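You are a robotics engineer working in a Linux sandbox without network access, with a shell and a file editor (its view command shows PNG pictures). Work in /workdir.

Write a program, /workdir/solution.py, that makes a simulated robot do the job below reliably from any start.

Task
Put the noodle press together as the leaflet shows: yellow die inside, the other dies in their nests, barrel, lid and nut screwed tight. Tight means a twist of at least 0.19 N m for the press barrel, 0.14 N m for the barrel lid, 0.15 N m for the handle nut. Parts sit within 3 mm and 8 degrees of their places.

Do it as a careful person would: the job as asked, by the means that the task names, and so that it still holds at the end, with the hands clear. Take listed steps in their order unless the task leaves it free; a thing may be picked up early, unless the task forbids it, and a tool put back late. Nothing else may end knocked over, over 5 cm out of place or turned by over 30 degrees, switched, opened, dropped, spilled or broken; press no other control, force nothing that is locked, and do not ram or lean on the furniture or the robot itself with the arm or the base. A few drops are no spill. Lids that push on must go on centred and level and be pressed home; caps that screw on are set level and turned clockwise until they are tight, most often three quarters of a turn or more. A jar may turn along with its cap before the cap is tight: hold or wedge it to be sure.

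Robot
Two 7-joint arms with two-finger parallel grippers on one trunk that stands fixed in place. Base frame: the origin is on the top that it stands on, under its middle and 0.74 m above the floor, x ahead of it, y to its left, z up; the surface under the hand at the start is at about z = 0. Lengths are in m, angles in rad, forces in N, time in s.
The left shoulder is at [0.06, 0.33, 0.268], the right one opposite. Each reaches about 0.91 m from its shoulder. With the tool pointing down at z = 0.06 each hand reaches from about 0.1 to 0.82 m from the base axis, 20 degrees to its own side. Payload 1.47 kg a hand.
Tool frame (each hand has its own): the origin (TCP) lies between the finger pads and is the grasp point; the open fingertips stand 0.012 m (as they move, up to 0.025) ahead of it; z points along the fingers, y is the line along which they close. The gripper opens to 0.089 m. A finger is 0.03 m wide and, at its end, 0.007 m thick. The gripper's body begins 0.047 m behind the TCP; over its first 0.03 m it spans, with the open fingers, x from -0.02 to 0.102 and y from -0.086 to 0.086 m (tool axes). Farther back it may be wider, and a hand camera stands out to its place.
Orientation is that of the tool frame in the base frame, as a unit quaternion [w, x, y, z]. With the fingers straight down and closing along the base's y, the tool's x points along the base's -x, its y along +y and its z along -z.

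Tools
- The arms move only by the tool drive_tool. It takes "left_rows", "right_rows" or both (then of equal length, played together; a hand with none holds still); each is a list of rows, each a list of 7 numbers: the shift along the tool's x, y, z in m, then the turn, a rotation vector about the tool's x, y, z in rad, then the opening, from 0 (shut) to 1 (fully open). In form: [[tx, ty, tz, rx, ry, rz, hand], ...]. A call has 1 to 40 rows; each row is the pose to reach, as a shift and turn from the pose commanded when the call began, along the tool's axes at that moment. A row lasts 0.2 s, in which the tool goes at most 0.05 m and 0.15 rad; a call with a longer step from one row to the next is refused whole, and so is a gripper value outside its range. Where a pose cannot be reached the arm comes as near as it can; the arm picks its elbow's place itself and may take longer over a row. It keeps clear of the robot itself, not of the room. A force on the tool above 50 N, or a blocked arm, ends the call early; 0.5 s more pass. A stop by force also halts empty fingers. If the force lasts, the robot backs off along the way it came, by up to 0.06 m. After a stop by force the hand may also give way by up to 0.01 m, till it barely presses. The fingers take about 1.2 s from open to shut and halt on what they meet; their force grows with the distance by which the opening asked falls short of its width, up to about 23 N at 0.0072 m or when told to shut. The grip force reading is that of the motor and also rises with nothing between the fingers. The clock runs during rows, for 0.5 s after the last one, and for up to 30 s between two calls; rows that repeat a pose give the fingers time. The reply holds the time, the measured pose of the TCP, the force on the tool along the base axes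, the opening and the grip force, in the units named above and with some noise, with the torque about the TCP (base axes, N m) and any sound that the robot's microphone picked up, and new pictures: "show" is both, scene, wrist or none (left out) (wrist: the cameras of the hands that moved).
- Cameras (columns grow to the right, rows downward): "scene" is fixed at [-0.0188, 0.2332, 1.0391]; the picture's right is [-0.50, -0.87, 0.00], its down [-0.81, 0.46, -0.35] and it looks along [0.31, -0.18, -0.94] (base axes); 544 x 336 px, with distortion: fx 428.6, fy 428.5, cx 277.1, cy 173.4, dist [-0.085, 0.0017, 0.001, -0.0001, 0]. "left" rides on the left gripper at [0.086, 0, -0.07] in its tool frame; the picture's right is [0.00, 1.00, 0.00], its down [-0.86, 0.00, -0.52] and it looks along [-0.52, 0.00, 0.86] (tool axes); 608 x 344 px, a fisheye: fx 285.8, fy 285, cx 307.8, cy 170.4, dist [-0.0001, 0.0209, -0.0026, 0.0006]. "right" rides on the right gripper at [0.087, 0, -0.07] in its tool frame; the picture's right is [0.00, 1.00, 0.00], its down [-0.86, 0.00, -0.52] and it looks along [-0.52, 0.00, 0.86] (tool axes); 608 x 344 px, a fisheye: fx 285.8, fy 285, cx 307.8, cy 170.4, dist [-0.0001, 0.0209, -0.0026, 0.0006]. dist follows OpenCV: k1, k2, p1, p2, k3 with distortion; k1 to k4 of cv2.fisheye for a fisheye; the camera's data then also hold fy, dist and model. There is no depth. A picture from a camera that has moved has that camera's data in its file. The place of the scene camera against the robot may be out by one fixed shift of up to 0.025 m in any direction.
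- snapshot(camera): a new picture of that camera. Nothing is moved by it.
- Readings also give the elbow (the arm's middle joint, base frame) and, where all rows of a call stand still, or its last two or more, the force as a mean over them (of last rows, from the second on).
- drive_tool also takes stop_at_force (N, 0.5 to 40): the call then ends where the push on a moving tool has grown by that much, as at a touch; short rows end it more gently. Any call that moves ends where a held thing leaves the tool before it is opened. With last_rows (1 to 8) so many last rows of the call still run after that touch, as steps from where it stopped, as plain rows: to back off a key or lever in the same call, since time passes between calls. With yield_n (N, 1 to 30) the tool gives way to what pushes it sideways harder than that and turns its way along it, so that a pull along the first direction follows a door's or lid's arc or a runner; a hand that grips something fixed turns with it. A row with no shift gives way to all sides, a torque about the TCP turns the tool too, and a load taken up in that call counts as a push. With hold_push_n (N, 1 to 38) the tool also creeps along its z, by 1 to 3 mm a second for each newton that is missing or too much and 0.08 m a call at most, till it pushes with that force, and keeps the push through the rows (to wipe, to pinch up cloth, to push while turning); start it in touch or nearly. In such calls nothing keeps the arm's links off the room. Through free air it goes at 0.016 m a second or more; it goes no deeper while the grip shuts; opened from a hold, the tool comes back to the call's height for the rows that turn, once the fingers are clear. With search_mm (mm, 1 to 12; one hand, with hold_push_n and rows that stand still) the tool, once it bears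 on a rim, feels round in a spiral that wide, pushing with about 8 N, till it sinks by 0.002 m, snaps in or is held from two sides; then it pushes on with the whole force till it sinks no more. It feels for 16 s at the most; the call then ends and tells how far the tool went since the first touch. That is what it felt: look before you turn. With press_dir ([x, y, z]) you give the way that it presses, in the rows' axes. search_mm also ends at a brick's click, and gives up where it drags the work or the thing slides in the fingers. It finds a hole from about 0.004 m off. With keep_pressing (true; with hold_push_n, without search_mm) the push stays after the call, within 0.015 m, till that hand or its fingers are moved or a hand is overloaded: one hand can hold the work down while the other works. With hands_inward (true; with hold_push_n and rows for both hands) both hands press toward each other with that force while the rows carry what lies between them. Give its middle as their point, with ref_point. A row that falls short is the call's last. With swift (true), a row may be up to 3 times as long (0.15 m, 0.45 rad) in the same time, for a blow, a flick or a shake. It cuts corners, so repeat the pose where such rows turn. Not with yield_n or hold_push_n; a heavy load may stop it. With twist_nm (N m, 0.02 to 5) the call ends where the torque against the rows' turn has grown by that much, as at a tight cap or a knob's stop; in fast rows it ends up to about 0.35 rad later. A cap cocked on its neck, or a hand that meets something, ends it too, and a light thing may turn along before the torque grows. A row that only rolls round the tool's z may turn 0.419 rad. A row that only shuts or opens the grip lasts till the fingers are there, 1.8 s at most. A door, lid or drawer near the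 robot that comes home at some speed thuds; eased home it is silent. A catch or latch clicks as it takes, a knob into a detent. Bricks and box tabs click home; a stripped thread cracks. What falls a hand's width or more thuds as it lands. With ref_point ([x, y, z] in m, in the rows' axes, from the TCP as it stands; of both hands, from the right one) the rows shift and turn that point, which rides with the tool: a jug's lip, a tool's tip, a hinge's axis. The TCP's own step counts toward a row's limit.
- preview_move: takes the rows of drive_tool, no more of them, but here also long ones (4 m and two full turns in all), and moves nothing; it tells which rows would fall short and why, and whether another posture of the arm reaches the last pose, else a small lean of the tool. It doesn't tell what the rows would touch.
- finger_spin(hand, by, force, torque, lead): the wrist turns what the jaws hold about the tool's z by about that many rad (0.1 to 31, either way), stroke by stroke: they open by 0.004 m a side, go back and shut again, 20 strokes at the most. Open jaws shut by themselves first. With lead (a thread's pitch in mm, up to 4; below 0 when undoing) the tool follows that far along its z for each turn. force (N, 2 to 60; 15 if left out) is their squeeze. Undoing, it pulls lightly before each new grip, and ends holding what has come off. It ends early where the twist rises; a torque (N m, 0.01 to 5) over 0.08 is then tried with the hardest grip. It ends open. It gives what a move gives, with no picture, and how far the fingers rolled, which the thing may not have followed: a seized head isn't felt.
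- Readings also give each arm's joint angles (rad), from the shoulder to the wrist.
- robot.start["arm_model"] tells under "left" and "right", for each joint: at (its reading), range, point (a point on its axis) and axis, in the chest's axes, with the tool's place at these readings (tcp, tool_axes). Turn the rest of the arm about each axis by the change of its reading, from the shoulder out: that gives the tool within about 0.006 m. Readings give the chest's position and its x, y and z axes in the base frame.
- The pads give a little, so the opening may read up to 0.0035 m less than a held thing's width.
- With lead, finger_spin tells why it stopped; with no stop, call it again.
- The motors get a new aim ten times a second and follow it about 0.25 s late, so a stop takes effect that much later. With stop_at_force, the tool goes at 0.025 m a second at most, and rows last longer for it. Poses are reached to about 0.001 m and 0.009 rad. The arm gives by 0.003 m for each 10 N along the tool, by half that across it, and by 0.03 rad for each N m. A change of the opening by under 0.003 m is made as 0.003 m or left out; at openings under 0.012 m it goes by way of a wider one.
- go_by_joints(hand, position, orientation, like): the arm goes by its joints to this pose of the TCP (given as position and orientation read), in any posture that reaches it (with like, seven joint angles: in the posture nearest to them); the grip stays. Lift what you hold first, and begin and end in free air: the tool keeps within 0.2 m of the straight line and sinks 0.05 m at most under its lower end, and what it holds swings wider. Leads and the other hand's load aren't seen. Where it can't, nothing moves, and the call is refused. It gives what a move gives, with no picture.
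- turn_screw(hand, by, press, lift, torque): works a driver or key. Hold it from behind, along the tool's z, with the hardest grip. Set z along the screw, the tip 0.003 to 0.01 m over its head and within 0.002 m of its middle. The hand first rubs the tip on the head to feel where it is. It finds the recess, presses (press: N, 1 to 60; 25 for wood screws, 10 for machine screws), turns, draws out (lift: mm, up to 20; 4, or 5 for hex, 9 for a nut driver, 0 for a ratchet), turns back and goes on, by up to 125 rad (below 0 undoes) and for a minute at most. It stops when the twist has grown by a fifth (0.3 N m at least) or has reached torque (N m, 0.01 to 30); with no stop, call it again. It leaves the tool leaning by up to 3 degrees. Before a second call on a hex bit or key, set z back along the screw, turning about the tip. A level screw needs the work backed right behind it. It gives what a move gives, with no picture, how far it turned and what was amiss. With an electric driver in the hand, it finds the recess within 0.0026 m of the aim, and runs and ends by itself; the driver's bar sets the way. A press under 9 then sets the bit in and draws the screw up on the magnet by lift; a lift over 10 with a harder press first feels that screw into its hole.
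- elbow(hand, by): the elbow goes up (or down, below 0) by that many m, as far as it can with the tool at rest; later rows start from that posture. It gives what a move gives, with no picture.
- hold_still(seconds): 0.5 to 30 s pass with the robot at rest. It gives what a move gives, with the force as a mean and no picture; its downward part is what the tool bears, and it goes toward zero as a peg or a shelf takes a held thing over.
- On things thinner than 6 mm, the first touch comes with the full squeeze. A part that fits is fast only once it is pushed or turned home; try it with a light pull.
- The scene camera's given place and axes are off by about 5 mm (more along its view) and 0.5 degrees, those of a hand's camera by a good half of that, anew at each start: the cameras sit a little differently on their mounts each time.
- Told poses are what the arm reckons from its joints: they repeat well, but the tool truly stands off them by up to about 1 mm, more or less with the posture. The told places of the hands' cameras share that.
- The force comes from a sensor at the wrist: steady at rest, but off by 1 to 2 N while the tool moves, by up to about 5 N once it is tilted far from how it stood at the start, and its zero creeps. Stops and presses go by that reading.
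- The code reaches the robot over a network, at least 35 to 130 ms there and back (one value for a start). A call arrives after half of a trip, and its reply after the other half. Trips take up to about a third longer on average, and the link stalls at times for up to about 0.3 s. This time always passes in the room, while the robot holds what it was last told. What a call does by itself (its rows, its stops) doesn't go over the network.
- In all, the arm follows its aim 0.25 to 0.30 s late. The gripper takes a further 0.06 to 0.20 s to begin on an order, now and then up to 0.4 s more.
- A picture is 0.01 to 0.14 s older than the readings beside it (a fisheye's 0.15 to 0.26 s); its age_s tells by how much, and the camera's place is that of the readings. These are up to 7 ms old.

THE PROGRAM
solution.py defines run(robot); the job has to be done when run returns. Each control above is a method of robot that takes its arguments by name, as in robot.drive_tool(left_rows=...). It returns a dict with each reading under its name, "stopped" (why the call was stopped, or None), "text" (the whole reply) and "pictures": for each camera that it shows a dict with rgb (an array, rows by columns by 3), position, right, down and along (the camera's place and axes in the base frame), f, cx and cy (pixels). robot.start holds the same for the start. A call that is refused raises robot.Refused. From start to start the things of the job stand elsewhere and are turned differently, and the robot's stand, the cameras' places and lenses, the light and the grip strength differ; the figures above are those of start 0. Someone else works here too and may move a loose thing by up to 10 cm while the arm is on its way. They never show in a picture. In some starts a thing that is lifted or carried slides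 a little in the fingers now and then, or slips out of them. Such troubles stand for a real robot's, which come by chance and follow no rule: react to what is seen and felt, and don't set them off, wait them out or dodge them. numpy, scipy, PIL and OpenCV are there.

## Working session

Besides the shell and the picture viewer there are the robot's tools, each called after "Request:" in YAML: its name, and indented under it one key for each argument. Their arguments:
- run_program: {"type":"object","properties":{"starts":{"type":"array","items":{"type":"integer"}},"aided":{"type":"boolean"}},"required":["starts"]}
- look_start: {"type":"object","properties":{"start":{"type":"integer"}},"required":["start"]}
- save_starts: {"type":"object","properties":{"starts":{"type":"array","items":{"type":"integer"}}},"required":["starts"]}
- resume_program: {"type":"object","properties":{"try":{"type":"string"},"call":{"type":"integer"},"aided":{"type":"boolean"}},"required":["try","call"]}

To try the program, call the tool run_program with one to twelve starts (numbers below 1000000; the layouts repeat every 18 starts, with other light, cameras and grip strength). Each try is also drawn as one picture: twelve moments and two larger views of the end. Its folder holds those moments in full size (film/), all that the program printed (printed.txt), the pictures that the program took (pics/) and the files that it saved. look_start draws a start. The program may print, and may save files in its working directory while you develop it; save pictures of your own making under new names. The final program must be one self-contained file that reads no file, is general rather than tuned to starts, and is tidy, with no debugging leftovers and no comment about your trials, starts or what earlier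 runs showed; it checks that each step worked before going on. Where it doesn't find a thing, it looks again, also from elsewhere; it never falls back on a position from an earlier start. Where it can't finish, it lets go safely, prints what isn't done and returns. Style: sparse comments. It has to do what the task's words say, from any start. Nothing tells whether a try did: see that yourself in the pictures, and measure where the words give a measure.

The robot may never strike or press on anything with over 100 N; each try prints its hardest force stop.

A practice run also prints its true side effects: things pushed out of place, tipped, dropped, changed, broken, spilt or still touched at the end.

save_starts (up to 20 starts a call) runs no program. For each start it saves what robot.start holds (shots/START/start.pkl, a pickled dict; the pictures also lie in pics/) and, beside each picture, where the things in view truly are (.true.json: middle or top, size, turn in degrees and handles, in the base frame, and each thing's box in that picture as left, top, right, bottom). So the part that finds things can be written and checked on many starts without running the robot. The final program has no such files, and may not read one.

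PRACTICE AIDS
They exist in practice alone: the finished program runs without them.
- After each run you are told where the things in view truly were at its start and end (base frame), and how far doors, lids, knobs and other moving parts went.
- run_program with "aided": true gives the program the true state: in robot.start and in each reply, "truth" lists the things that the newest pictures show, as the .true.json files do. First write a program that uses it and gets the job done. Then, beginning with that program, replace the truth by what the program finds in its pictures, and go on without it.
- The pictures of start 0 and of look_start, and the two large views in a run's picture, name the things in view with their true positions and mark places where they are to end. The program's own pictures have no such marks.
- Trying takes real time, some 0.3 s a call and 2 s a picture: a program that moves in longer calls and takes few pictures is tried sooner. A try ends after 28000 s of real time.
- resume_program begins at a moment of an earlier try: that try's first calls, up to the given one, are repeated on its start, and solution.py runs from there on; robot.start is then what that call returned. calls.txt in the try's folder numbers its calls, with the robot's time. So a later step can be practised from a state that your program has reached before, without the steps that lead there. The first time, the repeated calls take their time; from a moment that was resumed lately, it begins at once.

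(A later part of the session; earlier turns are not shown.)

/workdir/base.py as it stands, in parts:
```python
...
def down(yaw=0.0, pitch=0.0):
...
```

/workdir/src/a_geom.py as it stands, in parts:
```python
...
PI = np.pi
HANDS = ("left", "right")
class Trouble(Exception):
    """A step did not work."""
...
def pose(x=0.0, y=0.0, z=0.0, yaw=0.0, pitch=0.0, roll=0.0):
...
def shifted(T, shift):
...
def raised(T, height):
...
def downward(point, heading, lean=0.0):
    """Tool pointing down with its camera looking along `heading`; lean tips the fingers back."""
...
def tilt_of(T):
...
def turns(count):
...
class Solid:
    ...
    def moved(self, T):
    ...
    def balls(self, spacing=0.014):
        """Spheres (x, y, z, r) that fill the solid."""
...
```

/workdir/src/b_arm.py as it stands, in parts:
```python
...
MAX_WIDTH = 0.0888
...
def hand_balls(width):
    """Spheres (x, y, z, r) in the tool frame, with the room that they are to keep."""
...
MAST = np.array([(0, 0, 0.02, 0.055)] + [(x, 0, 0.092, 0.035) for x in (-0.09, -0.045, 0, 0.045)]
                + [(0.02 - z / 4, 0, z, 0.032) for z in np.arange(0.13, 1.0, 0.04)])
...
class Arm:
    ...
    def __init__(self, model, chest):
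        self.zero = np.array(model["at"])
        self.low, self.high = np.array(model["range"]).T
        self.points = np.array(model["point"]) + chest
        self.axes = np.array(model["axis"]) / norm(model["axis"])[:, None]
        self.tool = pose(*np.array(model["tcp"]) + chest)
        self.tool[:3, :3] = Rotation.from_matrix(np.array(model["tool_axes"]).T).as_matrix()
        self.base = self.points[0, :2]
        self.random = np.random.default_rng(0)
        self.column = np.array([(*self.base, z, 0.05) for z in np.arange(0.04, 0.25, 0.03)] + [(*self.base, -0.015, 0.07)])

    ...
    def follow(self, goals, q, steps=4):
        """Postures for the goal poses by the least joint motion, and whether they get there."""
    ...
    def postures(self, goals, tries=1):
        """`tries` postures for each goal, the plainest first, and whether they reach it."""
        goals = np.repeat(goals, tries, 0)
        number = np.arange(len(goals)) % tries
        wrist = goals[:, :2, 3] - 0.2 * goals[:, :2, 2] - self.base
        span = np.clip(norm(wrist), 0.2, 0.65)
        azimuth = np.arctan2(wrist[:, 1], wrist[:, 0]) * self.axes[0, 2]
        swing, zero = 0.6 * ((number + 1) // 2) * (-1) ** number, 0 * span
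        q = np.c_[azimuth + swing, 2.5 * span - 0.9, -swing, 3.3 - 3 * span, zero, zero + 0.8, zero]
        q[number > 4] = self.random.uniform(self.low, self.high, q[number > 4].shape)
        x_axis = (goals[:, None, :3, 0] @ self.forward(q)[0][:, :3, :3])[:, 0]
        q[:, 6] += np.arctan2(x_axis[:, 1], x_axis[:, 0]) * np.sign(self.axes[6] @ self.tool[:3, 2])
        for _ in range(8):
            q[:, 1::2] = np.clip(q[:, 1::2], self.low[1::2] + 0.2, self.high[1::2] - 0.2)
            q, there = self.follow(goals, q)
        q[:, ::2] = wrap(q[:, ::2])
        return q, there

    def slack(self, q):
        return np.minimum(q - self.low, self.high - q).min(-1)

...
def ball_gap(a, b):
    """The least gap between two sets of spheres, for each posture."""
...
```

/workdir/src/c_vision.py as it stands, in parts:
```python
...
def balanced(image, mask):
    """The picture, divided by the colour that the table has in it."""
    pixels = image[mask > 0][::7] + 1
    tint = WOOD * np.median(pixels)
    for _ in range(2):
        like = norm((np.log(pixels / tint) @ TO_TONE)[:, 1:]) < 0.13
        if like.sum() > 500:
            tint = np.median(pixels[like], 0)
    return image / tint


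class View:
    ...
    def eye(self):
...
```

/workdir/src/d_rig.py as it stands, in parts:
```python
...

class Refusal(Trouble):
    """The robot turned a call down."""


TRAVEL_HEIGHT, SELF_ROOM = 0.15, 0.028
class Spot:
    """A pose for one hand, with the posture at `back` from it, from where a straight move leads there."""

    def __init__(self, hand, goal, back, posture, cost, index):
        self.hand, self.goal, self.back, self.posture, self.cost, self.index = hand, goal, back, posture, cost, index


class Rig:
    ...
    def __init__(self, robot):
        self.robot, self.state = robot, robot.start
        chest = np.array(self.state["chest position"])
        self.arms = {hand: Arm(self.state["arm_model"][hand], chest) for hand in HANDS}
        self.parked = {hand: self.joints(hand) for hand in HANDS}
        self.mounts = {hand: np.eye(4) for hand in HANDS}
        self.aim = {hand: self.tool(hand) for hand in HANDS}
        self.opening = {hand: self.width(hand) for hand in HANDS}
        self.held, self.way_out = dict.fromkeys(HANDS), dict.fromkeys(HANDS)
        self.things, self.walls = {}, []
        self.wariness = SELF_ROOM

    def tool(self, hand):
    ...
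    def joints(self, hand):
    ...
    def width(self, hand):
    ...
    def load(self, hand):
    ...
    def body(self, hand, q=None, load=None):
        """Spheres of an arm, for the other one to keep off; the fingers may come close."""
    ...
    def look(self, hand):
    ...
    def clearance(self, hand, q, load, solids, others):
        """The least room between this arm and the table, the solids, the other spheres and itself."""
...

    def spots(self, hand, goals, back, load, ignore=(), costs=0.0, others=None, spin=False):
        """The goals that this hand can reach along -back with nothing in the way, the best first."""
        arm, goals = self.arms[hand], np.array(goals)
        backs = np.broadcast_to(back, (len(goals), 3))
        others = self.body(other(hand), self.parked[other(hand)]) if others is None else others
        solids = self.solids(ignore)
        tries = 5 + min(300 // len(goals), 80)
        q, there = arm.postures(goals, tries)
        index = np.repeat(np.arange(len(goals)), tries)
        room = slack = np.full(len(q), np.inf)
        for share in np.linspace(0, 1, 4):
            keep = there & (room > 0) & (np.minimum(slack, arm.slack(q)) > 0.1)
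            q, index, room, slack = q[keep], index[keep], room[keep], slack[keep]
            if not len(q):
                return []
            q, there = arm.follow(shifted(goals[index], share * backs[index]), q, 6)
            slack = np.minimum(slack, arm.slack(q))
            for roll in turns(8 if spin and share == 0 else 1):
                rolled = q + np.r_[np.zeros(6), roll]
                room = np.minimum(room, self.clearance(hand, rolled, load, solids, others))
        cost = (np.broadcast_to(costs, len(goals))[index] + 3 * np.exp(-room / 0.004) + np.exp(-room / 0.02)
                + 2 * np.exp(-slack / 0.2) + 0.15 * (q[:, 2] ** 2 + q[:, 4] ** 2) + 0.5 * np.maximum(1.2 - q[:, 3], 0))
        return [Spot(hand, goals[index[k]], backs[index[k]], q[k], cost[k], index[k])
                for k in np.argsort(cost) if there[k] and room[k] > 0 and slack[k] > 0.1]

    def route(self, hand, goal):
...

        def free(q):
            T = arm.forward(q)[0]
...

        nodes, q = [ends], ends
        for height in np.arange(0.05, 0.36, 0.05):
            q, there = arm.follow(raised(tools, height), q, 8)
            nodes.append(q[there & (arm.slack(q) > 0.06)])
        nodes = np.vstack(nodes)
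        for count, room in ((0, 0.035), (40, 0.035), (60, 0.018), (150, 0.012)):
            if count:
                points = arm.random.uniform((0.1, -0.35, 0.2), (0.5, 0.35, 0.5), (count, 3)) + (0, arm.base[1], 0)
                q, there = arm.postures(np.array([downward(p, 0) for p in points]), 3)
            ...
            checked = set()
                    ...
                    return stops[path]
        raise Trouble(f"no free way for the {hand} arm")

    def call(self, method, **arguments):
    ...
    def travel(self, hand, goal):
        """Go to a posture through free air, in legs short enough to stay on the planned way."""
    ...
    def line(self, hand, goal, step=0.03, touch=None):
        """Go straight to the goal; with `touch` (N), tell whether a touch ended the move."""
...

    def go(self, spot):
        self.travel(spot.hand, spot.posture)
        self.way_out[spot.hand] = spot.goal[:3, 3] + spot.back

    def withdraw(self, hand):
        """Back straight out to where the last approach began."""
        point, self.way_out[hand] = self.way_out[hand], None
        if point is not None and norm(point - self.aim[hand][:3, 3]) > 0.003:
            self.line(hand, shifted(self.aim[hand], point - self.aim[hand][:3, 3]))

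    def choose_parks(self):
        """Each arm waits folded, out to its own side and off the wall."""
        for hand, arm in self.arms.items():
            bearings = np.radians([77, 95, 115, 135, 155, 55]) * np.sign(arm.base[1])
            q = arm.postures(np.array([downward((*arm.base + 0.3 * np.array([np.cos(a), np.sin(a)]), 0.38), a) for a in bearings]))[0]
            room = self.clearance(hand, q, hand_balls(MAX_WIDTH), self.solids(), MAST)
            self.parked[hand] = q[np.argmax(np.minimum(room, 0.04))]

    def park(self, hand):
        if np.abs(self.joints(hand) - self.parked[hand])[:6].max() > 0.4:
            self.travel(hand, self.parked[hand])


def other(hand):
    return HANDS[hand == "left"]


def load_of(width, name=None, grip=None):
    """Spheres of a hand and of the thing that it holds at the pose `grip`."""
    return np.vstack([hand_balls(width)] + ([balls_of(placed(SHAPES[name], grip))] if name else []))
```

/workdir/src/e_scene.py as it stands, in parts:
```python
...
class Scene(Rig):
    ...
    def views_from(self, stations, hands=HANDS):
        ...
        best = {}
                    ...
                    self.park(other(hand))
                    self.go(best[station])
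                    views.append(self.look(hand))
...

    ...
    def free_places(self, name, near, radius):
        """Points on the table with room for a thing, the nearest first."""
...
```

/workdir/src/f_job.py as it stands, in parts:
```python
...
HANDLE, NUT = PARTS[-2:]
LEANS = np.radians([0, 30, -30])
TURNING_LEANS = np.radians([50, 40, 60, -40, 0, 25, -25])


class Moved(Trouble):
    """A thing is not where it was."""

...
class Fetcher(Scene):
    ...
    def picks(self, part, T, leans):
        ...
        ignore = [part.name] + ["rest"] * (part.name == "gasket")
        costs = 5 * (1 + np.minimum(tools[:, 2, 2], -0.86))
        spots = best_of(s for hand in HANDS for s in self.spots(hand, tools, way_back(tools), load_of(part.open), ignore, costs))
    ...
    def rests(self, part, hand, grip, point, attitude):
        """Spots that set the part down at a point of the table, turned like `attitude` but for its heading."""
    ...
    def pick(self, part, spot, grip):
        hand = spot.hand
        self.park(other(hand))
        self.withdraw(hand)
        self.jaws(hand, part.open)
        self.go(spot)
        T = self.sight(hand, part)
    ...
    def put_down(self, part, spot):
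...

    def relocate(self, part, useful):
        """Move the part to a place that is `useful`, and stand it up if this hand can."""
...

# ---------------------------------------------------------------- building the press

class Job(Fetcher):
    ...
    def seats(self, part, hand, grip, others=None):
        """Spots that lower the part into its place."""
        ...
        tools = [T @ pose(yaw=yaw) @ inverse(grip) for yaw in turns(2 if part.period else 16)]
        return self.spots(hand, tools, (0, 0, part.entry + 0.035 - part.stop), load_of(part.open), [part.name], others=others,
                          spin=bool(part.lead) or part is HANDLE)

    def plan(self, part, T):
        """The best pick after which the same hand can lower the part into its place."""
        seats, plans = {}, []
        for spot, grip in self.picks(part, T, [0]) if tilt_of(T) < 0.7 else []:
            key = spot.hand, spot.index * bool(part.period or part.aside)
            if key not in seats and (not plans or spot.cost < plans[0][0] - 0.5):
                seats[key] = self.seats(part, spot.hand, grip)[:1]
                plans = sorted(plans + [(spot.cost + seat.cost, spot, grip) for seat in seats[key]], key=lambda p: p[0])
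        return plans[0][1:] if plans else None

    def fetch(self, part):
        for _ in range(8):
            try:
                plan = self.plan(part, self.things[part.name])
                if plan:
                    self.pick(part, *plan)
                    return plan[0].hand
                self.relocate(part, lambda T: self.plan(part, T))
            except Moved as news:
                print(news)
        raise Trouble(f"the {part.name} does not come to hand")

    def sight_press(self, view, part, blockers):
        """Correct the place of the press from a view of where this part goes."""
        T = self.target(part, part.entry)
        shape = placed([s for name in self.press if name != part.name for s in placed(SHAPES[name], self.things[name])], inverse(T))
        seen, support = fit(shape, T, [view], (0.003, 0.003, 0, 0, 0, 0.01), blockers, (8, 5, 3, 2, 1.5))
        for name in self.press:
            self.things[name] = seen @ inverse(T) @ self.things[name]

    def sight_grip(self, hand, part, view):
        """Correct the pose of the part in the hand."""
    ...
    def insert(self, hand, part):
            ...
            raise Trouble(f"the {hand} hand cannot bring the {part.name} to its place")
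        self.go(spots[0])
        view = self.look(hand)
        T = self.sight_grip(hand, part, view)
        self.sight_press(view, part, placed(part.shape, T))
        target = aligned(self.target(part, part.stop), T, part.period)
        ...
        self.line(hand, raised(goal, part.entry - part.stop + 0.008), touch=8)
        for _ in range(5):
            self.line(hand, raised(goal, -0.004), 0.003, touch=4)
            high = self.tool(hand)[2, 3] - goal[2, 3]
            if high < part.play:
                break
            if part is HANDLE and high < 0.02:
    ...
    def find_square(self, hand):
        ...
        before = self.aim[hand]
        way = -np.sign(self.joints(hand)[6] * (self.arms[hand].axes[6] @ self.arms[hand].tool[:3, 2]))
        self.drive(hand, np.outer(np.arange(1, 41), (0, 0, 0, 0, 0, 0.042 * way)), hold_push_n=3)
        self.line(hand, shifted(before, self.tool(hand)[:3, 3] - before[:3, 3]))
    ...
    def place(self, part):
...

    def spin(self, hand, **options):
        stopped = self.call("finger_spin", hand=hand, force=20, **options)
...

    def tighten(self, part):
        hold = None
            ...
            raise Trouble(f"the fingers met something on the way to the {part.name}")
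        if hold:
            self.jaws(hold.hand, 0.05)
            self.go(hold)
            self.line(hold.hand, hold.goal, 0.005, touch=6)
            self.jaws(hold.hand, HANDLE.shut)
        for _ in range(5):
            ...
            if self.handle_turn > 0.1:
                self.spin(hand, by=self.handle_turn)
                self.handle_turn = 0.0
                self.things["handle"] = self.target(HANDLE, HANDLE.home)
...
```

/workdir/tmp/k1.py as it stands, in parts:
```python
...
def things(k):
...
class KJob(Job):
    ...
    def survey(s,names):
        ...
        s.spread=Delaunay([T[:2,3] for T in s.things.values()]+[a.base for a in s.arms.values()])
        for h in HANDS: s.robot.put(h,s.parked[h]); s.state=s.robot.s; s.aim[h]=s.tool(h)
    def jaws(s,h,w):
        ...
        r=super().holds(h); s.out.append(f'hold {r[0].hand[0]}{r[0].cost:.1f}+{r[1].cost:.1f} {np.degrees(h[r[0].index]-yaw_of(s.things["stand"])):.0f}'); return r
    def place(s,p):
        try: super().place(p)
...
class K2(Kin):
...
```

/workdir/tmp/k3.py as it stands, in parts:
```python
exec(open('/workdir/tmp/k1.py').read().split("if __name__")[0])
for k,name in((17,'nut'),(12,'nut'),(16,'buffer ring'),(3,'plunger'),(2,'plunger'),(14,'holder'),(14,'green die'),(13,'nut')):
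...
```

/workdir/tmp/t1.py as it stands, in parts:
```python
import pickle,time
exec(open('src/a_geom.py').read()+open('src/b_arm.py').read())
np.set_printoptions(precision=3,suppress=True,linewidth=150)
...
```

```bash
cd /workdir; python - <<'E'
s=open('src/d_rig.py').read()
s=s.replace('''    """A pose for one hand, with the posture at `back` from it, from where a straight move leads there."""

    def __init__(self, hand, goal, back, posture, cost, index):
        self.hand, self.goal, self.back, self.posture, self.cost, self.index = hand, goal, back, posture, cost, index
''','''    """A pose for one hand, with the posture at `back` from it, from where a straight move leads there, and the posture
    in which the other arm is to wait."""

    def __init__(self, hand, goal, back, posture, park, cost, index):
        self.hand, self.goal, self.back, self.posture, self.park, self.cost, self.index = hand, goal, back, posture, park, cost, index
''')
s=s.replace('''        self.parked = {hand: self.joints(hand) for hand in HANDS}
''','''        self.parks = {hand: self.joints(hand)[None] for hand in HANDS}
''')
s=s.replace('''        self.wariness = SELF_ROOM
''','''        self.wariness, self.whim = SELF_ROOM, 0.0
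''')
s=s.replace('''        others = self.body(other(hand), self.parked[other(hand)]) if others is None else others
        solids = self.solids(ignore)
''','''        park = self.park_for(other(hand), goals[:, :3, 3].mean(0)) if others is None else None
        others = self.body(other(hand), park) if others is None else others
        solids = self.solids(ignore)
        costs = costs + self.whim * arm.random.random(len(goals))
''')
s=s.replace('''        cost = (np.broadcast_to(costs, len(goals))[index] + 3 * np.exp(-room / 0.004) + np.exp(-room / 0.02)
                + 2 * np.exp(-slack / 0.2) + 0.15 * (q[:, 2] ** 2 + q[:, 4] ** 2) + 0.5 * np.maximum(1.2 - q[:, 3], 0))
        return [Spot(hand, goals[index[k]], backs[index[k]], q[k], cost[k], index[k])''','''        cost = (costs[index] + 3 * np.exp(-room / 0.004) + np.exp(-room / 0.02) + 2 * np.exp(-slack / 0.2)
                + 0.15 * q[:, 2] ** 2 + 0.25 * q[:, 4] ** 2 + 0.5 * np.maximum(1.2 - q[:, 3], 0))
        return [Spot(hand, goals[index[k]], backs[index[k]], q[k], park, cost[k], index[k])''')
s=s.replace('''        nodes, q = [ends], ends
        for height in np.arange(0.05, 0.36, 0.05):
            q, there = arm.follow(raised(tools, height), q, 8)
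            nodes.append(q[there & (arm.slack(q) > 0.06)])
        nodes = np.vstack(nodes)
        for count, room in ((0, 0.035), (40, 0.035), (60, 0.018), (150, 0.012)):
            if count:
''','''        nodes = ends
        for count, room in ((0, 0.035), (40, 0.035), (60, 0.018), (150, 0.012)):
            ways = np.tile(arm.random.uniform((-0.7, -0.7, 1), (0.7, 0.7, 1), (count // 15, 3)) if count else (0, 0, 1), (2, 1))
            q, starts = np.repeat(ends, len(ways) // 2, 0), np.repeat(tools, len(ways) // 2, 0)
            for height in np.arange(0.05, 0.36, 0.08 if count else 0.05):
                q, there = arm.follow(shifted(starts, height * ways), q, 8)
                nodes = np.vstack([nodes, q[there & (arm.slack(q) > 0.06)]])
            if count:
''')
s=s.replace('''    def go(self, spot):
        self.travel(spot.hand, spot.posture)
''','''    def go(self, spot):
        if spot.park is not None:
            self.withdraw(spot.hand)
            try:
                self.park(other(spot.hand), spot.park)
            except NoWay:
                self.park(spot.hand)
                self.park(other(spot.hand), spot.park)
        self.travel(spot.hand, spot.posture)
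''')
s=s.replace('''raise Trouble(f"no free way''','''raise NoWay(f"no free way''')
s=s.replace('''class Refusal(Trouble):''','''class NoWay(Trouble):
    """No free way was found; nothing has moved."""


class Refusal(Trouble):''')
a=s.index('    def choose_parks'); b=s.index('def other(hand)')
s=s[:a]+'''    def choose_parks(self):
        """Each arm waits folded, out to its own side and off the wall."""
        for hand, arm in self.arms.items():
            bearings = np.radians([77, 95, 115, 135, 155, 172]) * np.sign(arm.base[1])
            q = arm.postures(np.array([downward((*arm.base + 0.3 * np.array([np.cos(a), np.sin(a)]), 0.38), a) for a in bearings]))[0]
            q[:, 6] = 0
            room = self.clearance(hand, q, hand_balls(MAX_WIDTH), self.solids(), MAST)
            self.parks[hand] = q[room >= min(room.max(), 0.04)]

    def park_for(self, hand, point):
        """The first waiting posture that keeps well off the air over a point."""
        air = np.array([(*point[:2], z, 0) for z in np.arange(0.1, 0.6, 0.05)])
        gaps = ball_gap(np.concatenate(self.arms[hand].balls(self.parks[hand], self.load(hand)), 1), air)
        return self.parks[hand][np.argmax(np.minimum(gaps, 0.2))]

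    def park(self, hand, posture=None):
        posture = self.parks[hand][0] if posture is None else posture
        if np.abs(self.joints(hand) - posture)[:6].max() > 0.15:
            self.travel(hand, posture)


'''+s[b:]
open('src/d_rig.py','w').write(s)

s=open('src/e_scene.py').read()
s=s.replace('''                    self.park(other(hand))
                    self.go(best[station])''','''                    self.go(best[station])''')
open('src/e_scene.py','w').write(s)

s=open('src/f_job.py').read()
s=s.replace('''LEANS = np.radians([0, 30, -30])
TURNING_LEANS = np.radians([50, 40, 60, -40, 0, 25, -25])''','''LEANS = np.radians([0, 22, -22, 40, -37, 52, -50])''')
s=s.replace("costs = 5 * (1 + np.minimum(tools[:, 2, 2], -0.86))","costs = np.arccos(np.clip(-tools[:, 2, 2], 0, 1)) * (tilt_of(T) < 0.7)")
s=s.replace('''        hand = spot.hand
        self.park(other(hand))
        self.withdraw(hand)
''','''        hand = spot.hand
        self.withdraw(hand)
''')
s=s.replace('''        self.park(other(hand))
        self.jaws(hand, part.open)
        self.go(spot)
        T = self.check''','''        if hold:
            self.park(hold.hand)
        self.jaws(hand, part.open)
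        self.go(spot)
        T = self.check''')
a=s.index('    def relocate('); b=s.index('# ---------------------------------------------------------------- building')
s=s[:a]+'''    def detour(self, part, onward):
        """The cheapest way to move the part to a better place, and to stand it up: its cost, with that of going `onward`
        from there, the spot and grip to take it, and the spot to set it down."""
        T = self.things[part.name]
        upright = tilt_of(T) < 0.7
        picks = self.picks(part, T, LEANS)
        picks = [pick for hand in HANDS for pick in [p for p in picks if p[0].hand == hand][:4 if upright else 14]]
        points = self.free_places(part.name, T[:3, 3], part.radius if upright else max(part.radius, part.length / 2))
        best = NO_PLAN
        for number, point in enumerate(points[:12] if picks else []):
            if best[0] < 1.5 + number:
                break
            later = onward(pose(*point))
            for (attitude, extra), (spot, grip) in itertools.product([(np.eye(4), 1)] + [(T, 5)] * (not upright), picks):
                cost = later + extra + spot.cost
                for rest in self.rests(part, spot.hand, grip, point, attitude)[:1] if cost < best[0] else []:
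                    best = min(best, (cost + rest.cost, spot, grip, rest), key=lambda plan: plan[0])
        return best


'''+s[b:]
s=s.replace('''class Moved(Trouble)''','''NO_PLAN = np.inf, None, None, None


class Moved(Trouble)''').replace('-50])\n\n\nNO_PLAN','-50])\nNO_PLAN')
a=s.index('    def plan(self'); b=s.index('    def sight_press')
s=s[:a]+'''    def plan(self, part, T):
        """The cheapest pick after which the same hand can lower the part into its place."""
        tried, best = set(), NO_PLAN
        for spot, grip in self.picks(part, T, [0]) if tilt_of(T) < 0.7 else []:
            key = spot.hand, spot.index * bool(part.period or part.aside)
            if key not in tried and spot.cost < best[0] - 0.7:
                tried.add(key)
                for seat in self.seats(part, spot.hand, grip)[:1]:
                    best = min(best, (spot.cost + seat.cost, spot, grip, None), key=lambda plan: plan[0])
        return best

    def fetch(self, part):
        """Get the part into a hand that can bring it to its place."""
        for _ in range(8):
            plan = self.plan(part, self.things[part.name])
            if plan[0] > 3:
                plan = min(plan, self.detour(part, lambda T: self.plan(part, T)[0]), key=lambda plan: plan[0])
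            _, spot, grip, rest = plan
            if not spot:
                break
            try:
                self.pick(part, spot, grip)
            except Moved as news:
                print(news)
                continue
            if not rest:
                return spot.hand
            self.put_down(part, rest)
        raise Trouble(f"no hand gets at the {part.name}")

'''+s[b:]
open('src/f_job.py','w').write(s)
E
sed -i 's/s.robot.put(h,s.parked\[h\])/s.robot.put(h,s.parks[h][0])/' tmp/k1.py
python - <<'E'
s=open('/workdir/tmp/k1.py').read()
s=s.replace("    def place(s,p):","    def insert(s,h,p):\n        s.out.append('@%.1f'%min([x.cost for x in s.seats(p,h,s.held[h][1])]+[99])); super().insert(h,p)\n    def place(s,p):")
open('/workdir/tmp/k1.py','w').write(s)
E
export OMP_NUM_THREADS=1 OPENBLAS_NUM_THREADS=1; (python tmp/k1.py 0 1 2 3 4 5 6 7 8 > tmp/o0.txt 2>&1 &); timeout 570 python tmp/k1.py 9 10 11 12 14 15 16 17 > tmp/o1.txt 2>&1; cat tmp/o0.txt tmp/o1.txt
```

```text
0 53s n=382 green:r0.3 @0.6 orange:r0.5 @1.3 blue:l1.1/22 >0.3[0.37 0.24] blue:r0.3 @0.6 holder:l0.2 @0.4 yellow:r0.7/22 >0.2[0.37 0.24] yellow:r0.3 @0.7 gasket:l0.8 @2.7 barrel:l0.6/52 >0.4[ 0.28 -0.24] barrel:l0.2 @0.1 plunger:l0.4 @0.5 lid:l1.1/40 >0.2[ 0.28 -0.27] lid:l0.5 @0.4 buffer:r1.4/22 >0.3[0.37 0.24] buffer:r0.3 @0.4 hold l0.9+0.4 15 handle:l0.3 @0.7 nut:l2.3 @0.5 hold l0.9+0.5 15
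1 33s n=286 green:r0.3 @0.7 orange:l0.3 @1.3 blue:r0.4 @0.6 holder:r0.1 @0.7 yellow:l0.4 @0.7 gasket:r0.2 @2.9 barrel:r3.1/22 >0.8[ 0.46 -0.58] barrel:r0.2 @0.3 plunger:r0.0 @0.6 lid:r0.2 @0.5 buffer:r1.3 @0.5 hold r0.8+0.4 0 handle:r0.5 @1.0 nut:r0.4 @0.6 hold r0.8+0.5 0
Traceback (most recent call last):
  File "/workdir/tmp/k1.py", line 45, in <module>
    try: j.work()
         ~~~~~~^^
  File "/workdir/src/f_job.py", line 344, in work
    self.tighten(part)
    ~~~~~~~~~~~~^^^^^^
  File "/workdir/src/f_job.py", line 308, in tighten
    spot = self.turners(part)[0]
           ~~~~~~~~~~~~~~~~~~^^^
IndexError: list index out of range
2 65s n=120 green:l0.3 @0.6 orange:r0.7/22 >0.2[0.37 0.18] orange:l0.5 @1.3 blue:l0.3 @0.6 holder:r0.1 @3.9 !!holder: no free way for the right arm!! yellow:r0.2 @3.5 gasket:r0.3 @3.8 !!barrel: no hand gets at the barrel!!
3 47s n=352 green:r0.4 @0.6 orange:r1.4/52 >0.6[0.17 0.09] orange:r0.3 @1.3 blue:l0.3 @1.0 holder:l0.2 @0.6 yellow:r0.3 @0.7 gasket:l0.9/22 >0.3[0.46 0.34] gasket:l0.5 @2.7 barrel:r0.6/52 >0.2[ 0.31 -0.12] barrel:l0.0 @0.1 plunger:r1.5/50 >0.1[ 0.32 -0.12] plunger:l0.0 @0.5 lid:l0.7/22 >0.2[ 0.31 -0.12] lid:l0.2 @0.4 buffer:r0.6 @0.4 hold l0.9+0.4 45 handle:r0.3 @0.9 nut:l0.3 @0.5 hold l0.9+0.5 45
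4 57s n=295 green:r0.3 @2.5 !!green die: no free way for the right arm!! orange:l0.8 @1.3 blue:l0.3 @0.6 holder:r0.2 @0.7 yellow:r0.7/22 >0.2[0.37 0.09] yellow:l0.3 @0.7 gasket:r0.2 @2.9 barrel:r1.8/22 >0.8[ 0.43 -0.23] barrel:r0.1 @0.2 plunger:r0.3 @0.6 lid:r1.9/37 >0.5[ 0.46 -0.21] lid:r0.3 @0.5 buffer:r0.7 @0.5 hold r0.8+0.4 165 handle:r0.4 @0.7 nut:l0.5 @0.5 hold r0.8+0.5 165
5 52s n=389 green:l0.4 @0.6 orange:r0.3 @1.3 blue:r0.7/22 >0.2[0.37 0.24] blue:r0.3 @0.6 holder:l1.5/37 >0.3[0.37 0.27] holder:r0.2 @0.6 yellow:l0.3 @0.7 gasket:l0.3 @2.8 barrel:r1.2/52 >0.3[ 0.31 -0.12] barrel:l0.0 @0.1 plunger:l0.6/22 >0.1[ 0.31 -0.12] plunger:l0.0 @0.5 lid:l1.6/52 >0.4[ 0.23 -0.15] lid:l0.2 @0.4 buffer:r1.1/22 >0.3[ 0.31 -0.12] buffer:l0.3 @0.4 hold l0.9+0.4 60 handle:r0.5 @0.7 nut:l0.3 @0.5 hold l0.9+0.5 -300
6 47s n=364 green:l0.3 @0.6 orange:l0.4 @1.3 blue:r0.3 @0.6 holder:r0.1 @0.6 yellow:r0.3 @0.7 gasket:l0.6 @2.7 barrel:l1.3/37 >0.3[ 0.17 -0.  ] barrel:r0.2 @0.1 plunger:r0.0 @0.5 lid:r1.8/22 >0.2[ 0.19 -0.03] lid:l0.3 @0.4 buffer:l0.7/22 >0.2[ 0.19 -0.03] buffer:l0.4 @0.4 hold r0.8+0.4 135 handle:r1.2/22 >0.3[ 0.16 -0.  ] handle:l0.8 @0.9 nut:r0.5 @0.5 hold r0.8+0.5 135
7 38s n=364 green:l0.7 @0.6 orange:l0.8 @1.4 blue:r0.3 @0.6 holder:r0.2 @0.7 yellow:r0.7/22 >0.2[0.4  0.18] yellow:r0.2 @0.8 gasket:l0.2 @2.8 barrel:r0.7/52 >0.3[ 0.43 -0.03] barrel:l0.0 @0.2 plunger:r0.4 @0.6 lid:r0.2 @0.4 buffer:l0.7/22 >0.2[ 0.4  -0.09] buffer:l0.3 @0.5 hold l0.8+0.4 75 handle:l0.3 @0.7 nut:l0.3 @0.5 hold l0.8+0.5 75
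8 46s n=381 green:l0.5 @0.6 orange:r0.7/22 >0.2[0.37 0.18] orange:r0.3 @1.4 blue:l0.3 @0.6 holder:l1.0/22 >0.1[0.4  0.45] holder:l0.3 @0.5 yellow:r0.7/22 >0.2[0.37 0.18] yellow:r0.2 @0.7 gasket:r0.6 @2.7 barrel:r0.4/52 >0.3[ 0.46 -0.09] barrel:l0.0 @0.1 plunger:r0.2 @0.5 lid:r0.4 @0.4 buffer:l0.7/22 >0.2[ 0.4  -0.15] buffer:l0.3 @0.5 hold l0.7+0.4 180 handle:l1.0/22 >0.3[ 0.46 -0.24] handle:r0.4 @0.9 nut:l0.3 @0.5 hold l0.7+0.5 180
9 74s n=112 green:l0.7/22 !!green die: no free way for the left arm!! orange:l1.2/40 !!orange die: no free way for the left arm!! blue:l0.3 !!blue die: no free way for the left arm!! holder:r0.2 @0.4 yellow:r0.3 @0.7 gasket:r1.3/37 >0.7[ 0.14 -0.05] gasket:l0.5 !!gasket: no free way for the left arm!! barrel:r0.5/52 >0.3[ 0.58 -0.21] barrel:r0.0 @0.1 FAIL no free way for the left arm
10 52s n=315 green:r0.7/22 >0.4[0.28 0.09] green:r0.3 @0.6 orange:l0.5 @1.5 blue:l1.0/22 >0.2[0.37 0.45] blue:l0.5 @0.6 holder:l1.4/37 >0.3[0.37 0.48] holder:l0.3 @0.6 yellow:l0.3 @0.7 gasket:l0.4 @2.8 barrel:l2.7/22 >0.8[0.26 0.06] barrel:r0.1 @0.1 plunger:l0.0 @0.5 lid:l0.2 @0.4 buffer:r0.8 @0.6 hold l0.8+0.5 300 handle:l1.3 @0.7 nut:l0.7/22 >0.2[ 0.31 -0.12] nut:l0.3 @0.5 hold l0.8+0.6 300
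11 39s n=297 green:l0.3 @0.6 orange:l0.3 @1.3 blue:r0.3 @0.6 holder:r1.1/37 >0.3[0.43 0.15] holder:r0.1 @0.7 yellow:l0.3 @0.7 gasket:r0.2 @2.7 barrel:r1.3/22 >0.9[ 0.43 -0.49] barrel:r0.1 @0.1 plunger:r0.2 @0.5 lid:r0.2 @0.4 buffer:r0.4 @0.4 hold l0.9+0.4 225 handle:l1.3 @0.9 nut:r0.9 @0.5 hold l0.9+0.5 225
12 44s n=315 green:r0.3 @0.6 orange:l0.3 @1.3 blue:r0.3 @0.6 holder:r0.5 @0.6 yellow:l0.3 @0.7 gasket:r0.2 @2.8 barrel:r0.6/22 >0.8[ 0.43 -0.55] barrel:r0.1 @0.2 plunger:r0.0 @0.6 lid:r1.1/22 >0.2[ 0.43 -0.48] lid:r0.3 @0.5 buffer:r0.3 @0.5 hold r0.6+0.4 0 handle:r0.9 @1.0 nut:r1.0/22 >0.3[ 0.34 -0.51] nut:r0.5 @0.5 hold r0.6+0.5 0
14 107s n=158 green:r1.3/22 !!green die: no free way for the right arm!! orange:l0.6 !!orange die: no free way for the left arm!! blue:l1.7/40 !!blue die: no free way for the left arm!! holder:l0.5 !!holder: no free way for the left arm!! yellow:l0.5 !!yellow die: no free way for the left arm!! gasket:r0.2 @3.3 barrel:r1.2/22 >0.7[ 0.38 -0.  ] barrel:r0.1 @0.6 plunger:r0.0 @0.8 lid:r0.2 @0.7 buffer:r0.5 @0.7 hold l1.0+0.6 120 handle:r0.3 @0.9 nut:r1.1 @0.7 hold l1.0+0.7 -240 FAIL no free way for the left arm
15 55s n=309 green:r0.4 @0.6 orange:r0.7/22 >0.2[0.28 0.24] orange:r0.3 @1.3 blue:r0.3 @0.6 holder:r0.6/22 >0.1[0.37 0.21] holder:r0.1 @0.4 yellow:r1.2 @0.7 gasket:l0.4 @2.6 barrel:r0.2 >0.1[0.4  0.21] barrel:r0.3/22 >0.8[0.32 0.2 ] barrel:r0.0 @0.1 plunger:r1.2 @0.5 lid:r0.4 @0.4 buffer:l0.3 @0.4 hold l0.9+0.4 45 handle:l0.6 @0.9 nut:l0.4 @0.5 hold l0.9+0.5 45
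16 35s n=276 green:r0.6 @0.6 orange:l0.6 @1.5 blue:l0.3 @0.6 holder:l1.3/37 >0.3[0.46 0.51] holder:l0.2 @0.4 yellow:l0.3 @0.7 gasket:l0.4 @2.7 barrel:l0.5/52 >0.2[ 0.16 -0.  ] barrel:r0.2 @0.1 plunger:l0.0 @0.5 lid:l0.2 @0.4 buffer:l0.7/22 >0.2[ 0.31 -0.12] buffer:l0.3 @0.4 hold r0.7+0.4 180 handle:l0.4 @0.9 nut:l0.3 @0.5 hold r0.7+0.5 180
17 50s n=329 green:l0.3 @0.6 orange:r0.3 @1.5 blue:r0.3 @0.6 holder:r0.1 @0.5 yellow:l0.4 @0.7 gasket:r0.2 @2.8 barrel:r0.9/37 >0.3[ 0.4  -0.49] barrel:r0.2 @0.1 plunger:r0.4 @0.6 lid:l0.7/22 >0.2[ 0.19 -0.03] lid:l0.3 @0.4 buffer:r1.4/22 >0.3[ 0.43 -0.39] buffer:r0.4 @0.5 hold r0.8+0.4 255 handle:r0.3 @0.7 nut:l4.1/37 >0.5[0.34 0.06] nut:r0.3 @0.5 hold r0.8+0.5 255
```

```bash
cd /workdir; python - <<'E'
s=open('src/d_rig.py').read()
s=s.replace('''others=None, spin=False):
        """The goals that this hand can reach along -back with nothing in the way, the best first."""''','''others=None, sweep=0.0):
        """The goals that this hand can reach along -back, and roll on from by `sweep`, with nothing in the way; the best first."""''')
s=s.replace('''            slack = np.minimum(slack, arm.slack(q))
            for roll in turns(8 if spin and share == 0 else 1):
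                rolled = q + np.r_[np.zeros(6), roll]
''','''            for roll in np.linspace(0, sweep, 5) if sweep and not share else [0]:
                rolled = q + np.r_[np.zeros(6), roll * arm.roll_sense]
                slack = np.minimum(slack, arm.slack(rolled))
''')
open('src/d_rig.py','w').write(s)
s=open('src/b_arm.py').read()
s=s.replace('''        self.base = self.points[0, :2]
''','''        self.base, self.roll_sense = self.points[0, :2], np.sign(self.axes[6] @ self.tool[:3, 2])
''').replace("* np.sign(self.axes[6] @ self.tool[:3, 2])\n        for _","* self.roll_sense\n        for _")
open('src/b_arm.py','w').write(s)
s=open('src/f_job.py').read()
s=s.replace('''        return self.spots(hand, tools, (0, 0, part.entry + 0.035 - part.stop), load_of(part.open), [part.name], others=others,
                          spin=bool(part.lead) or part is HANDLE)''','''        return self.spots(hand, tools, (0, 0, max(part.entry + 0.035, 0.15) - part.stop), load_of(part.open), [part.name],
                          others=others, sweep=STROKE * bool(part.lead or part is HANDLE))''')
s=s.replace("NO_PLAN = np","STROKE = 5 * PI / 8\nNO_PLAN = np")
s=s.replace('''        self.go(spots[0])
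        view = self.look(hand)
''','''        self.go(spots[0])
        self.line(hand, raised(spots[0].goal, part.entry + 0.03 - part.stop), touch=10)
        view = self.look(hand)
''')
s=s.replace('''        way = -np.sign(self.joints(hand)[6] * (self.arms[hand].axes[6] @ self.arms[hand].tool[:3, 2]))
''','').replace("0.042 * way","0.042")
s=s.replace('''        for _ in range(5):
            if self.spin(hand, by=12.0, torque=part.twist, lead=part.lead):
                break
        self.spin(hand, by=1.0, torque=part.twist, lead=part.lead)
''','''        for _ in range(26):
            if self.stroke(hand, STROKE, torque=part.twist, lead=part.lead):
                break
        self.stroke(hand, 1.0, torque=part.twist, lead=part.lead)
''')
s=s.replace('''                self.spin(hand, by=self.handle_turn)
''','''                for _ in range(2):
                    self.stroke(hand, self.handle_turn / 2)
''')
a=s.index('    def spin('); b=s.index('    def tighten')
s=s[:a]+'''    def stroke(self, hand, angle, **options):
        """Turn what is between the jaws clockwise, and roll back with them open."""
        before = self.aim[hand]
        stopped = self.call("finger_spin", hand=hand, by=angle, force=20, **options)
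        self.aim[hand], self.opening[hand] = self.tool(hand), self.width(hand)
        self.line(hand, raised(before, self.aim[hand][2, 3] - before[2, 3]))
        return stopped

'''+s[b:]
open('src/f_job.py','w').write(s)
E
export OMP_NUM_THREADS=1 OPENBLAS_NUM_THREADS=1; (python tmp/k2.py 2 4 > tmp/o0.txt 2>&1 &); timeout 560 python tmp/k2.py 14 9 > tmp/o1.txt 2>&1; sleep 60; cat tmp/o0.txt tmp/o1.txt
```

```text
2 green:l0.3 @0.6 orange:r0.7/22 >0.2[0.37 0.18] orange:l0.5 @1.0 blue:l0.3 @0.6 !!holder: no hand gets at the holder!! yellow:r0.2 @2.9 !!yellow die: the right hand cannot bring the yellow die to its place!! gasket:r0.3 @3.7 barrel:r0.5/52 >0.2[ 0.43 -0.18] barrel:r0.1 @0.9 plunger:r1.1/37 >0.0[ 0.43 -0.18] plunger:r0.1 @1.0 lid:r0.3 @0.9 buffer:r0.3 @0.8 hold l0.9+0.6 105 handle:r0.6 @1.2 nut:r0.3 @0.8 hold l0.9+0.8 -255
NOWAY
right
None
ends
[[-1.344 -0.58   0.     2.129  0.     1.593  0.   ]
 [ 2.248 -0.526  0.071  2.646 -0.092  1.384 -0.308]]
tools
[[ 0.127 -0.622  0.38 ]
 [-0.067 -0.155  0.179]]
room
[0.118 0.055]
0.05 [ True  True] [1.214 0.625] [0.107 0.052]
0.1 [ True  True] [1.245 0.756] [0.094 0.051]
0.15 [ True  True] [1.096 0.812] [0.078 0.049]
0.2 [ True  True] [0.919 0.814] [0.057 0.048]
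14 green:r1.3/22
NOWAY
left
None
ends
[[-2.007 -0.58   0.     2.129 -0.     1.592  0.   ]
 [ 1.1    0.149  0.128  2.021  0.386  1.124  1.068]]
tools
[[-0.067  0.602  0.38 ]
 [ 0.149 -0.135  0.179]]
room
[0.091 0.043]
0.05 [ True  True] [1.047 1.219] [0.091 0.015]
0.1 [ True  True] [1.047 1.324] [ 0.091 -0.02 ]
0.15 [ True  True] [1.047 1.454] [ 0.079 -0.025]
0.2 [ True  True] [0.92  1.458] [ 0.057 -0.015]
9 green:l0.7/22
```

```bash
cd /workdir; cat > tmp/k4.py <<'E'
exec(open('/workdir/tmp/k1.py').read().split("if __name__")[0])
j=KJob(K2(9)); j.k=9; j.survey([]); h='left'; a=j.arms[h]; print(a.low,a.high); load=hand_balls(0.0888)
for r,z in((0.3,0.38),(0.22,0.38),(0.18,0.4),(0.18,0.46),(0.15,0.46),(0.2,0.3),(0.15,0.52)):
  for q7 in(0,2.4,-2.4):
    b=np.radians([-30,0,20,45,65,77,95,115,135,155,172])
    q,th=a.postures(np.array([downward((*a.base+r*np.array([np.cos(x),np.sin(x)]),z),x) for x in b])); q[:,6]=q7
    print(r,z,q7,th.all(),q[0,1::2],(1000*j.clearance(h,q,load,j.solids(),j.body('right'))).round())
E
python tmp/k4.py
```

```text
[-3.054 -2.025 -3.054 -0.052 -3.054 -1.658 -3.054] [3.054 2.059 3.054 3.159 3.054 3.107 3.054]
0.3 0.38 0 True [-0.58   2.129  1.592] [ 107.  -29. -107. -144. -121.  -84.   -4.   84.  119.  119.  114.]
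0.3 0.38 2.4 True [-0.58   2.129  1.592] [114. -30. -83. -92. -75. -50.  11. 106. 119. 119. 114.]
0.3 0.38 -2.4 True [-0.58   2.129  1.592] [119.  -8. -66. -92. -91. -69. -10.  86. 119. 119. 114.]
0.22 0.38 0 True [-0.844  2.274  1.712] [109.  28. -35. -64. -45. -17.  48. 109. 109. 109.  73.]
0.22 0.38 2.4 True [-0.844  2.274  1.712] [109.  27. -11. -12.   0.  18.  63. 109. 109. 109.  73.]
0.22 0.38 -2.4 True [-0.844  2.274  1.712] [109.  48.   6. -12. -15.  -1.  41. 109. 109. 109.  73.]
0.18 0.4 0 True [-0.943  2.25   1.835] [ 97.  56.   1. -24.  -8.  17.  73.  97.  97.  97.  56.]
0.18 0.4 2.4 True [-0.943  2.25   1.835] [97. 55. 25. 28. 38. 52. 89. 97. 97. 97. 56.]
0.18 0.4 -2.4 True [-0.943  2.25   1.835] [97. 77. 43. 28. 22. 33. 67. 97. 97. 97. 56.]
0.18 0.46 0 True [-0.836  2.012  1.966] [ 84.  56.   1. -24.  -8.  17.  73.  84.  84.  84.  64.]
0.18 0.46 2.4 True [-0.836  2.012  1.966] [84. 55. 25. 28. 38. 52. 84. 84. 84. 84. 64.]
0.18 0.46 -2.4 True [-0.836  2.012  1.966] [84. 77. 43. 28. 22. 33. 67. 84. 84. 84. 64.]
0.15 0.46 0 True [-0.917  2.037  2.021] [78. 77. 29.  6. 20. 43. 78. 78. 78. 78. 51.]
0.15 0.46 2.4 True [-0.917  2.037  2.021] [77. 76. 52. 58. 66. 77. 77. 77. 77. 77. 51.]
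0.15 0.46 -2.4 True [-0.917  2.037  2.021] [77. 77. 70. 58. 50. 58. 77. 77. 77. 77. 51.]
0.2 0.3 0 True [-1.002  2.575  1.568] [121.  42. -17. -44. -27.   0.  60. 119. 121. 102.  52.]
0.2 0.3 2.4 True [-1.002  2.575  1.568] [120.  41.   7.   8.  19.  35.  76. 120. 120. 102.  52.]
0.2 0.3 -2.4 True [-1.002  2.575  1.568] [120.  63.  25.   8.   3.  16.  54. 120. 120. 102.  52.]
0.15 0.52 0 True [-0.781  1.767  2.155] [61. 61. 29.  6. 20. 43. 61. 61. 61. 61. 61.]
0.15 0.52 2.4 True [-0.781  1.767  2.155] [57. 57. 52. 57. 57. 57. 57. 57. 57. 57. 57.]
0.15 0.52 -2.4 True [-0.781  1.767  2.155] [57. 57. 57. 57. 50. 57. 57. 57. 57. 57. 57.]
```

```bash
cd /workdir; python - <<'E'
s=open('src/d_rig.py').read()
s=s.replace('''            bearings = np.radians([77, 95, 115, 135, 155, 172]) * np.sign(arm.base[1])
            q = arm.postures(np.array([downward((*arm.base + 0.3 * np.array([np.cos(a), np.sin(a)]), 0.38), a) for a in bearings]))[0]
            q[:, 6] = 0
''','''            bearings = np.radians([77, 95, 115, 135, 155, 172]) * np.sign(arm.base[1])
            q = np.vstack([arm.folded(bearings, radius, 0.38, 0) for radius in (0.3, 0.45)])
''')
s=s.replace('''            if count:
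                points = arm.random''','''            if count == 40:
                nodes = np.vstack([nodes] + [arm.folded(np.linspace(-2.8, 2.8, 9), 0.15, 0.46, roll) for roll in (-2.4, 2.4)])
            if count:
                points = arm.random''')
open('src/d_rig.py','w').write(s)
s=open('src/b_arm.py').read()
s=s.replace('''    def slack(self, q):''','''    def folded(self, bearings, radius, height, roll):
        """Postures with the tool pointing down at this distance from the base, and the last joint at `roll`."""
        q = self.postures(np.array([pose(*self.base, height, a) @ downward((radius, 0, 0), 0) for a in bearings]))[0]
        q[:, 6] = roll
        return q

    def slack(self, q):''')
open('src/b_arm.py','w').write(s)
E
export OMP_NUM_THREADS=1 OPENBLAS_NUM_THREADS=1; (python tmp/k2.py 2 17 4 > tmp/o0.txt 2>&1 &); timeout 560 python tmp/k2.py 14 9 > tmp/o1.txt 2>&1; sleep 60; cat tmp/o0.txt tmp/o1.txt
```

```text
NOWAY
left
None
ends
[[-2.705 -0.082 -0.     1.697 -0.     1.527  0.   ]
 [-1.344 -0.58  -0.     2.13  -0.     1.592  0.   ]]
tools
[[-0.348  0.52   0.38 ]
 [ 0.127  0.622  0.38 ]]
room
[ 0.029 -0.085]
0.05 [ True  True] [0.349 1.214] [ 0.038 -0.085]
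0.1 [ True  True] [0.349 1.245] [ 0.038 -0.085]
0.15 [ True  True] [0.349 1.097] [ 0.038 -0.085]
0.2 [False  True] [0.348 0.92 ] [ 0.038 -0.085]
2 green:l0.3 @0.6 orange:r0.4 @1.8
17 green:l0.3 @0.6 orange:r0.3 @1.2 blue:r0.3 @0.6 holder:r0.1 @0.5 yellow:l0.4 @0.7 gasket:r0.2 @2.8 barrel:r0.9/37 >0.3[ 0.4  -0.49] barrel:r0.2 @0.1 plunger:r0.4 @0.6 lid:l0.2 @0.4 buffer:r1.4/22 >0.3[ 0.43 -0.39] buffer:r0.4 @0.5 hold r0.8+0.4 255 handle:r0.3 @0.9 nut:l4.1/37 >0.5[0.34 0.06] nut:r0.3 @0.5 hold r0.8+0.5 255
NOWAY
left
None
ends
[[-3.002 -0.082 -0.     1.696  0.     1.527  0.   ]
 [-1.344 -0.58  -0.     2.13   0.     1.592  0.   ]]
tools
[[-0.385  0.392  0.38 ]
 [ 0.128  0.622  0.38 ]]
room
[ 0.037 -0.037]
0.05 [ True  True] [0.052 1.214] [ 0.047 -0.037]
0.1 [ True  True] [0.052 1.245] [ 0.065 -0.036]
0.15 [ True  True] [0.052 1.097] [ 0.071 -0.03 ]
0.2 [False  True] [0.053 0.92 ] [ 0.057 -0.017]
4 green:l0.3 @0.6 orange:l0.8 @1.0 blue:l0.3 @0.6 holder:r0.2 @0.7 yellow:r0.3 @1.0
NOWAY
left
None
ends
[[-2.007 -0.58   0.     2.129  0.     1.593  0.   ]
 [ 0.618  0.567  1.33   1.934 -0.612  1.138 -0.662]]
tools
[[-0.067  0.602  0.38 ]
 [-0.037 -0.171  0.175]]
room
[0.087 0.03 ]
0.05 [ True  True] [1.047 1.305] [0.087 0.026]
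0.1 [ True  True] [1.047 1.411] [0.087 0.014]
0.15 [ True  True] [1.047 1.545] [0.078 0.003]
0.2 [ True  True] [0.919 1.498] [0.057 0.015]
14 green:l0.7
NOWAY
left
None
ends
[[-2.007 -0.58   0.     2.129 -0.     1.592  0.   ]
 [ 1.453  0.057  0.001  2.132 -0.     0.952 -2.046]]
tools
[[-0.067  0.602  0.38 ]
 [ 0.115 -0.136  0.175]]
room
[0.091 0.078]
0.05 [ True  True] [1.047 1.008] [0.091 0.073]
0.1 [ True  True] [1.047 1.008] [0.091 0.063]
0.15 [ True  True] [1.047 1.008] [0.079 0.053]
0.2 [ True  True] [0.92  1.008] [0.057 0.035]
9 green:l0.3
```

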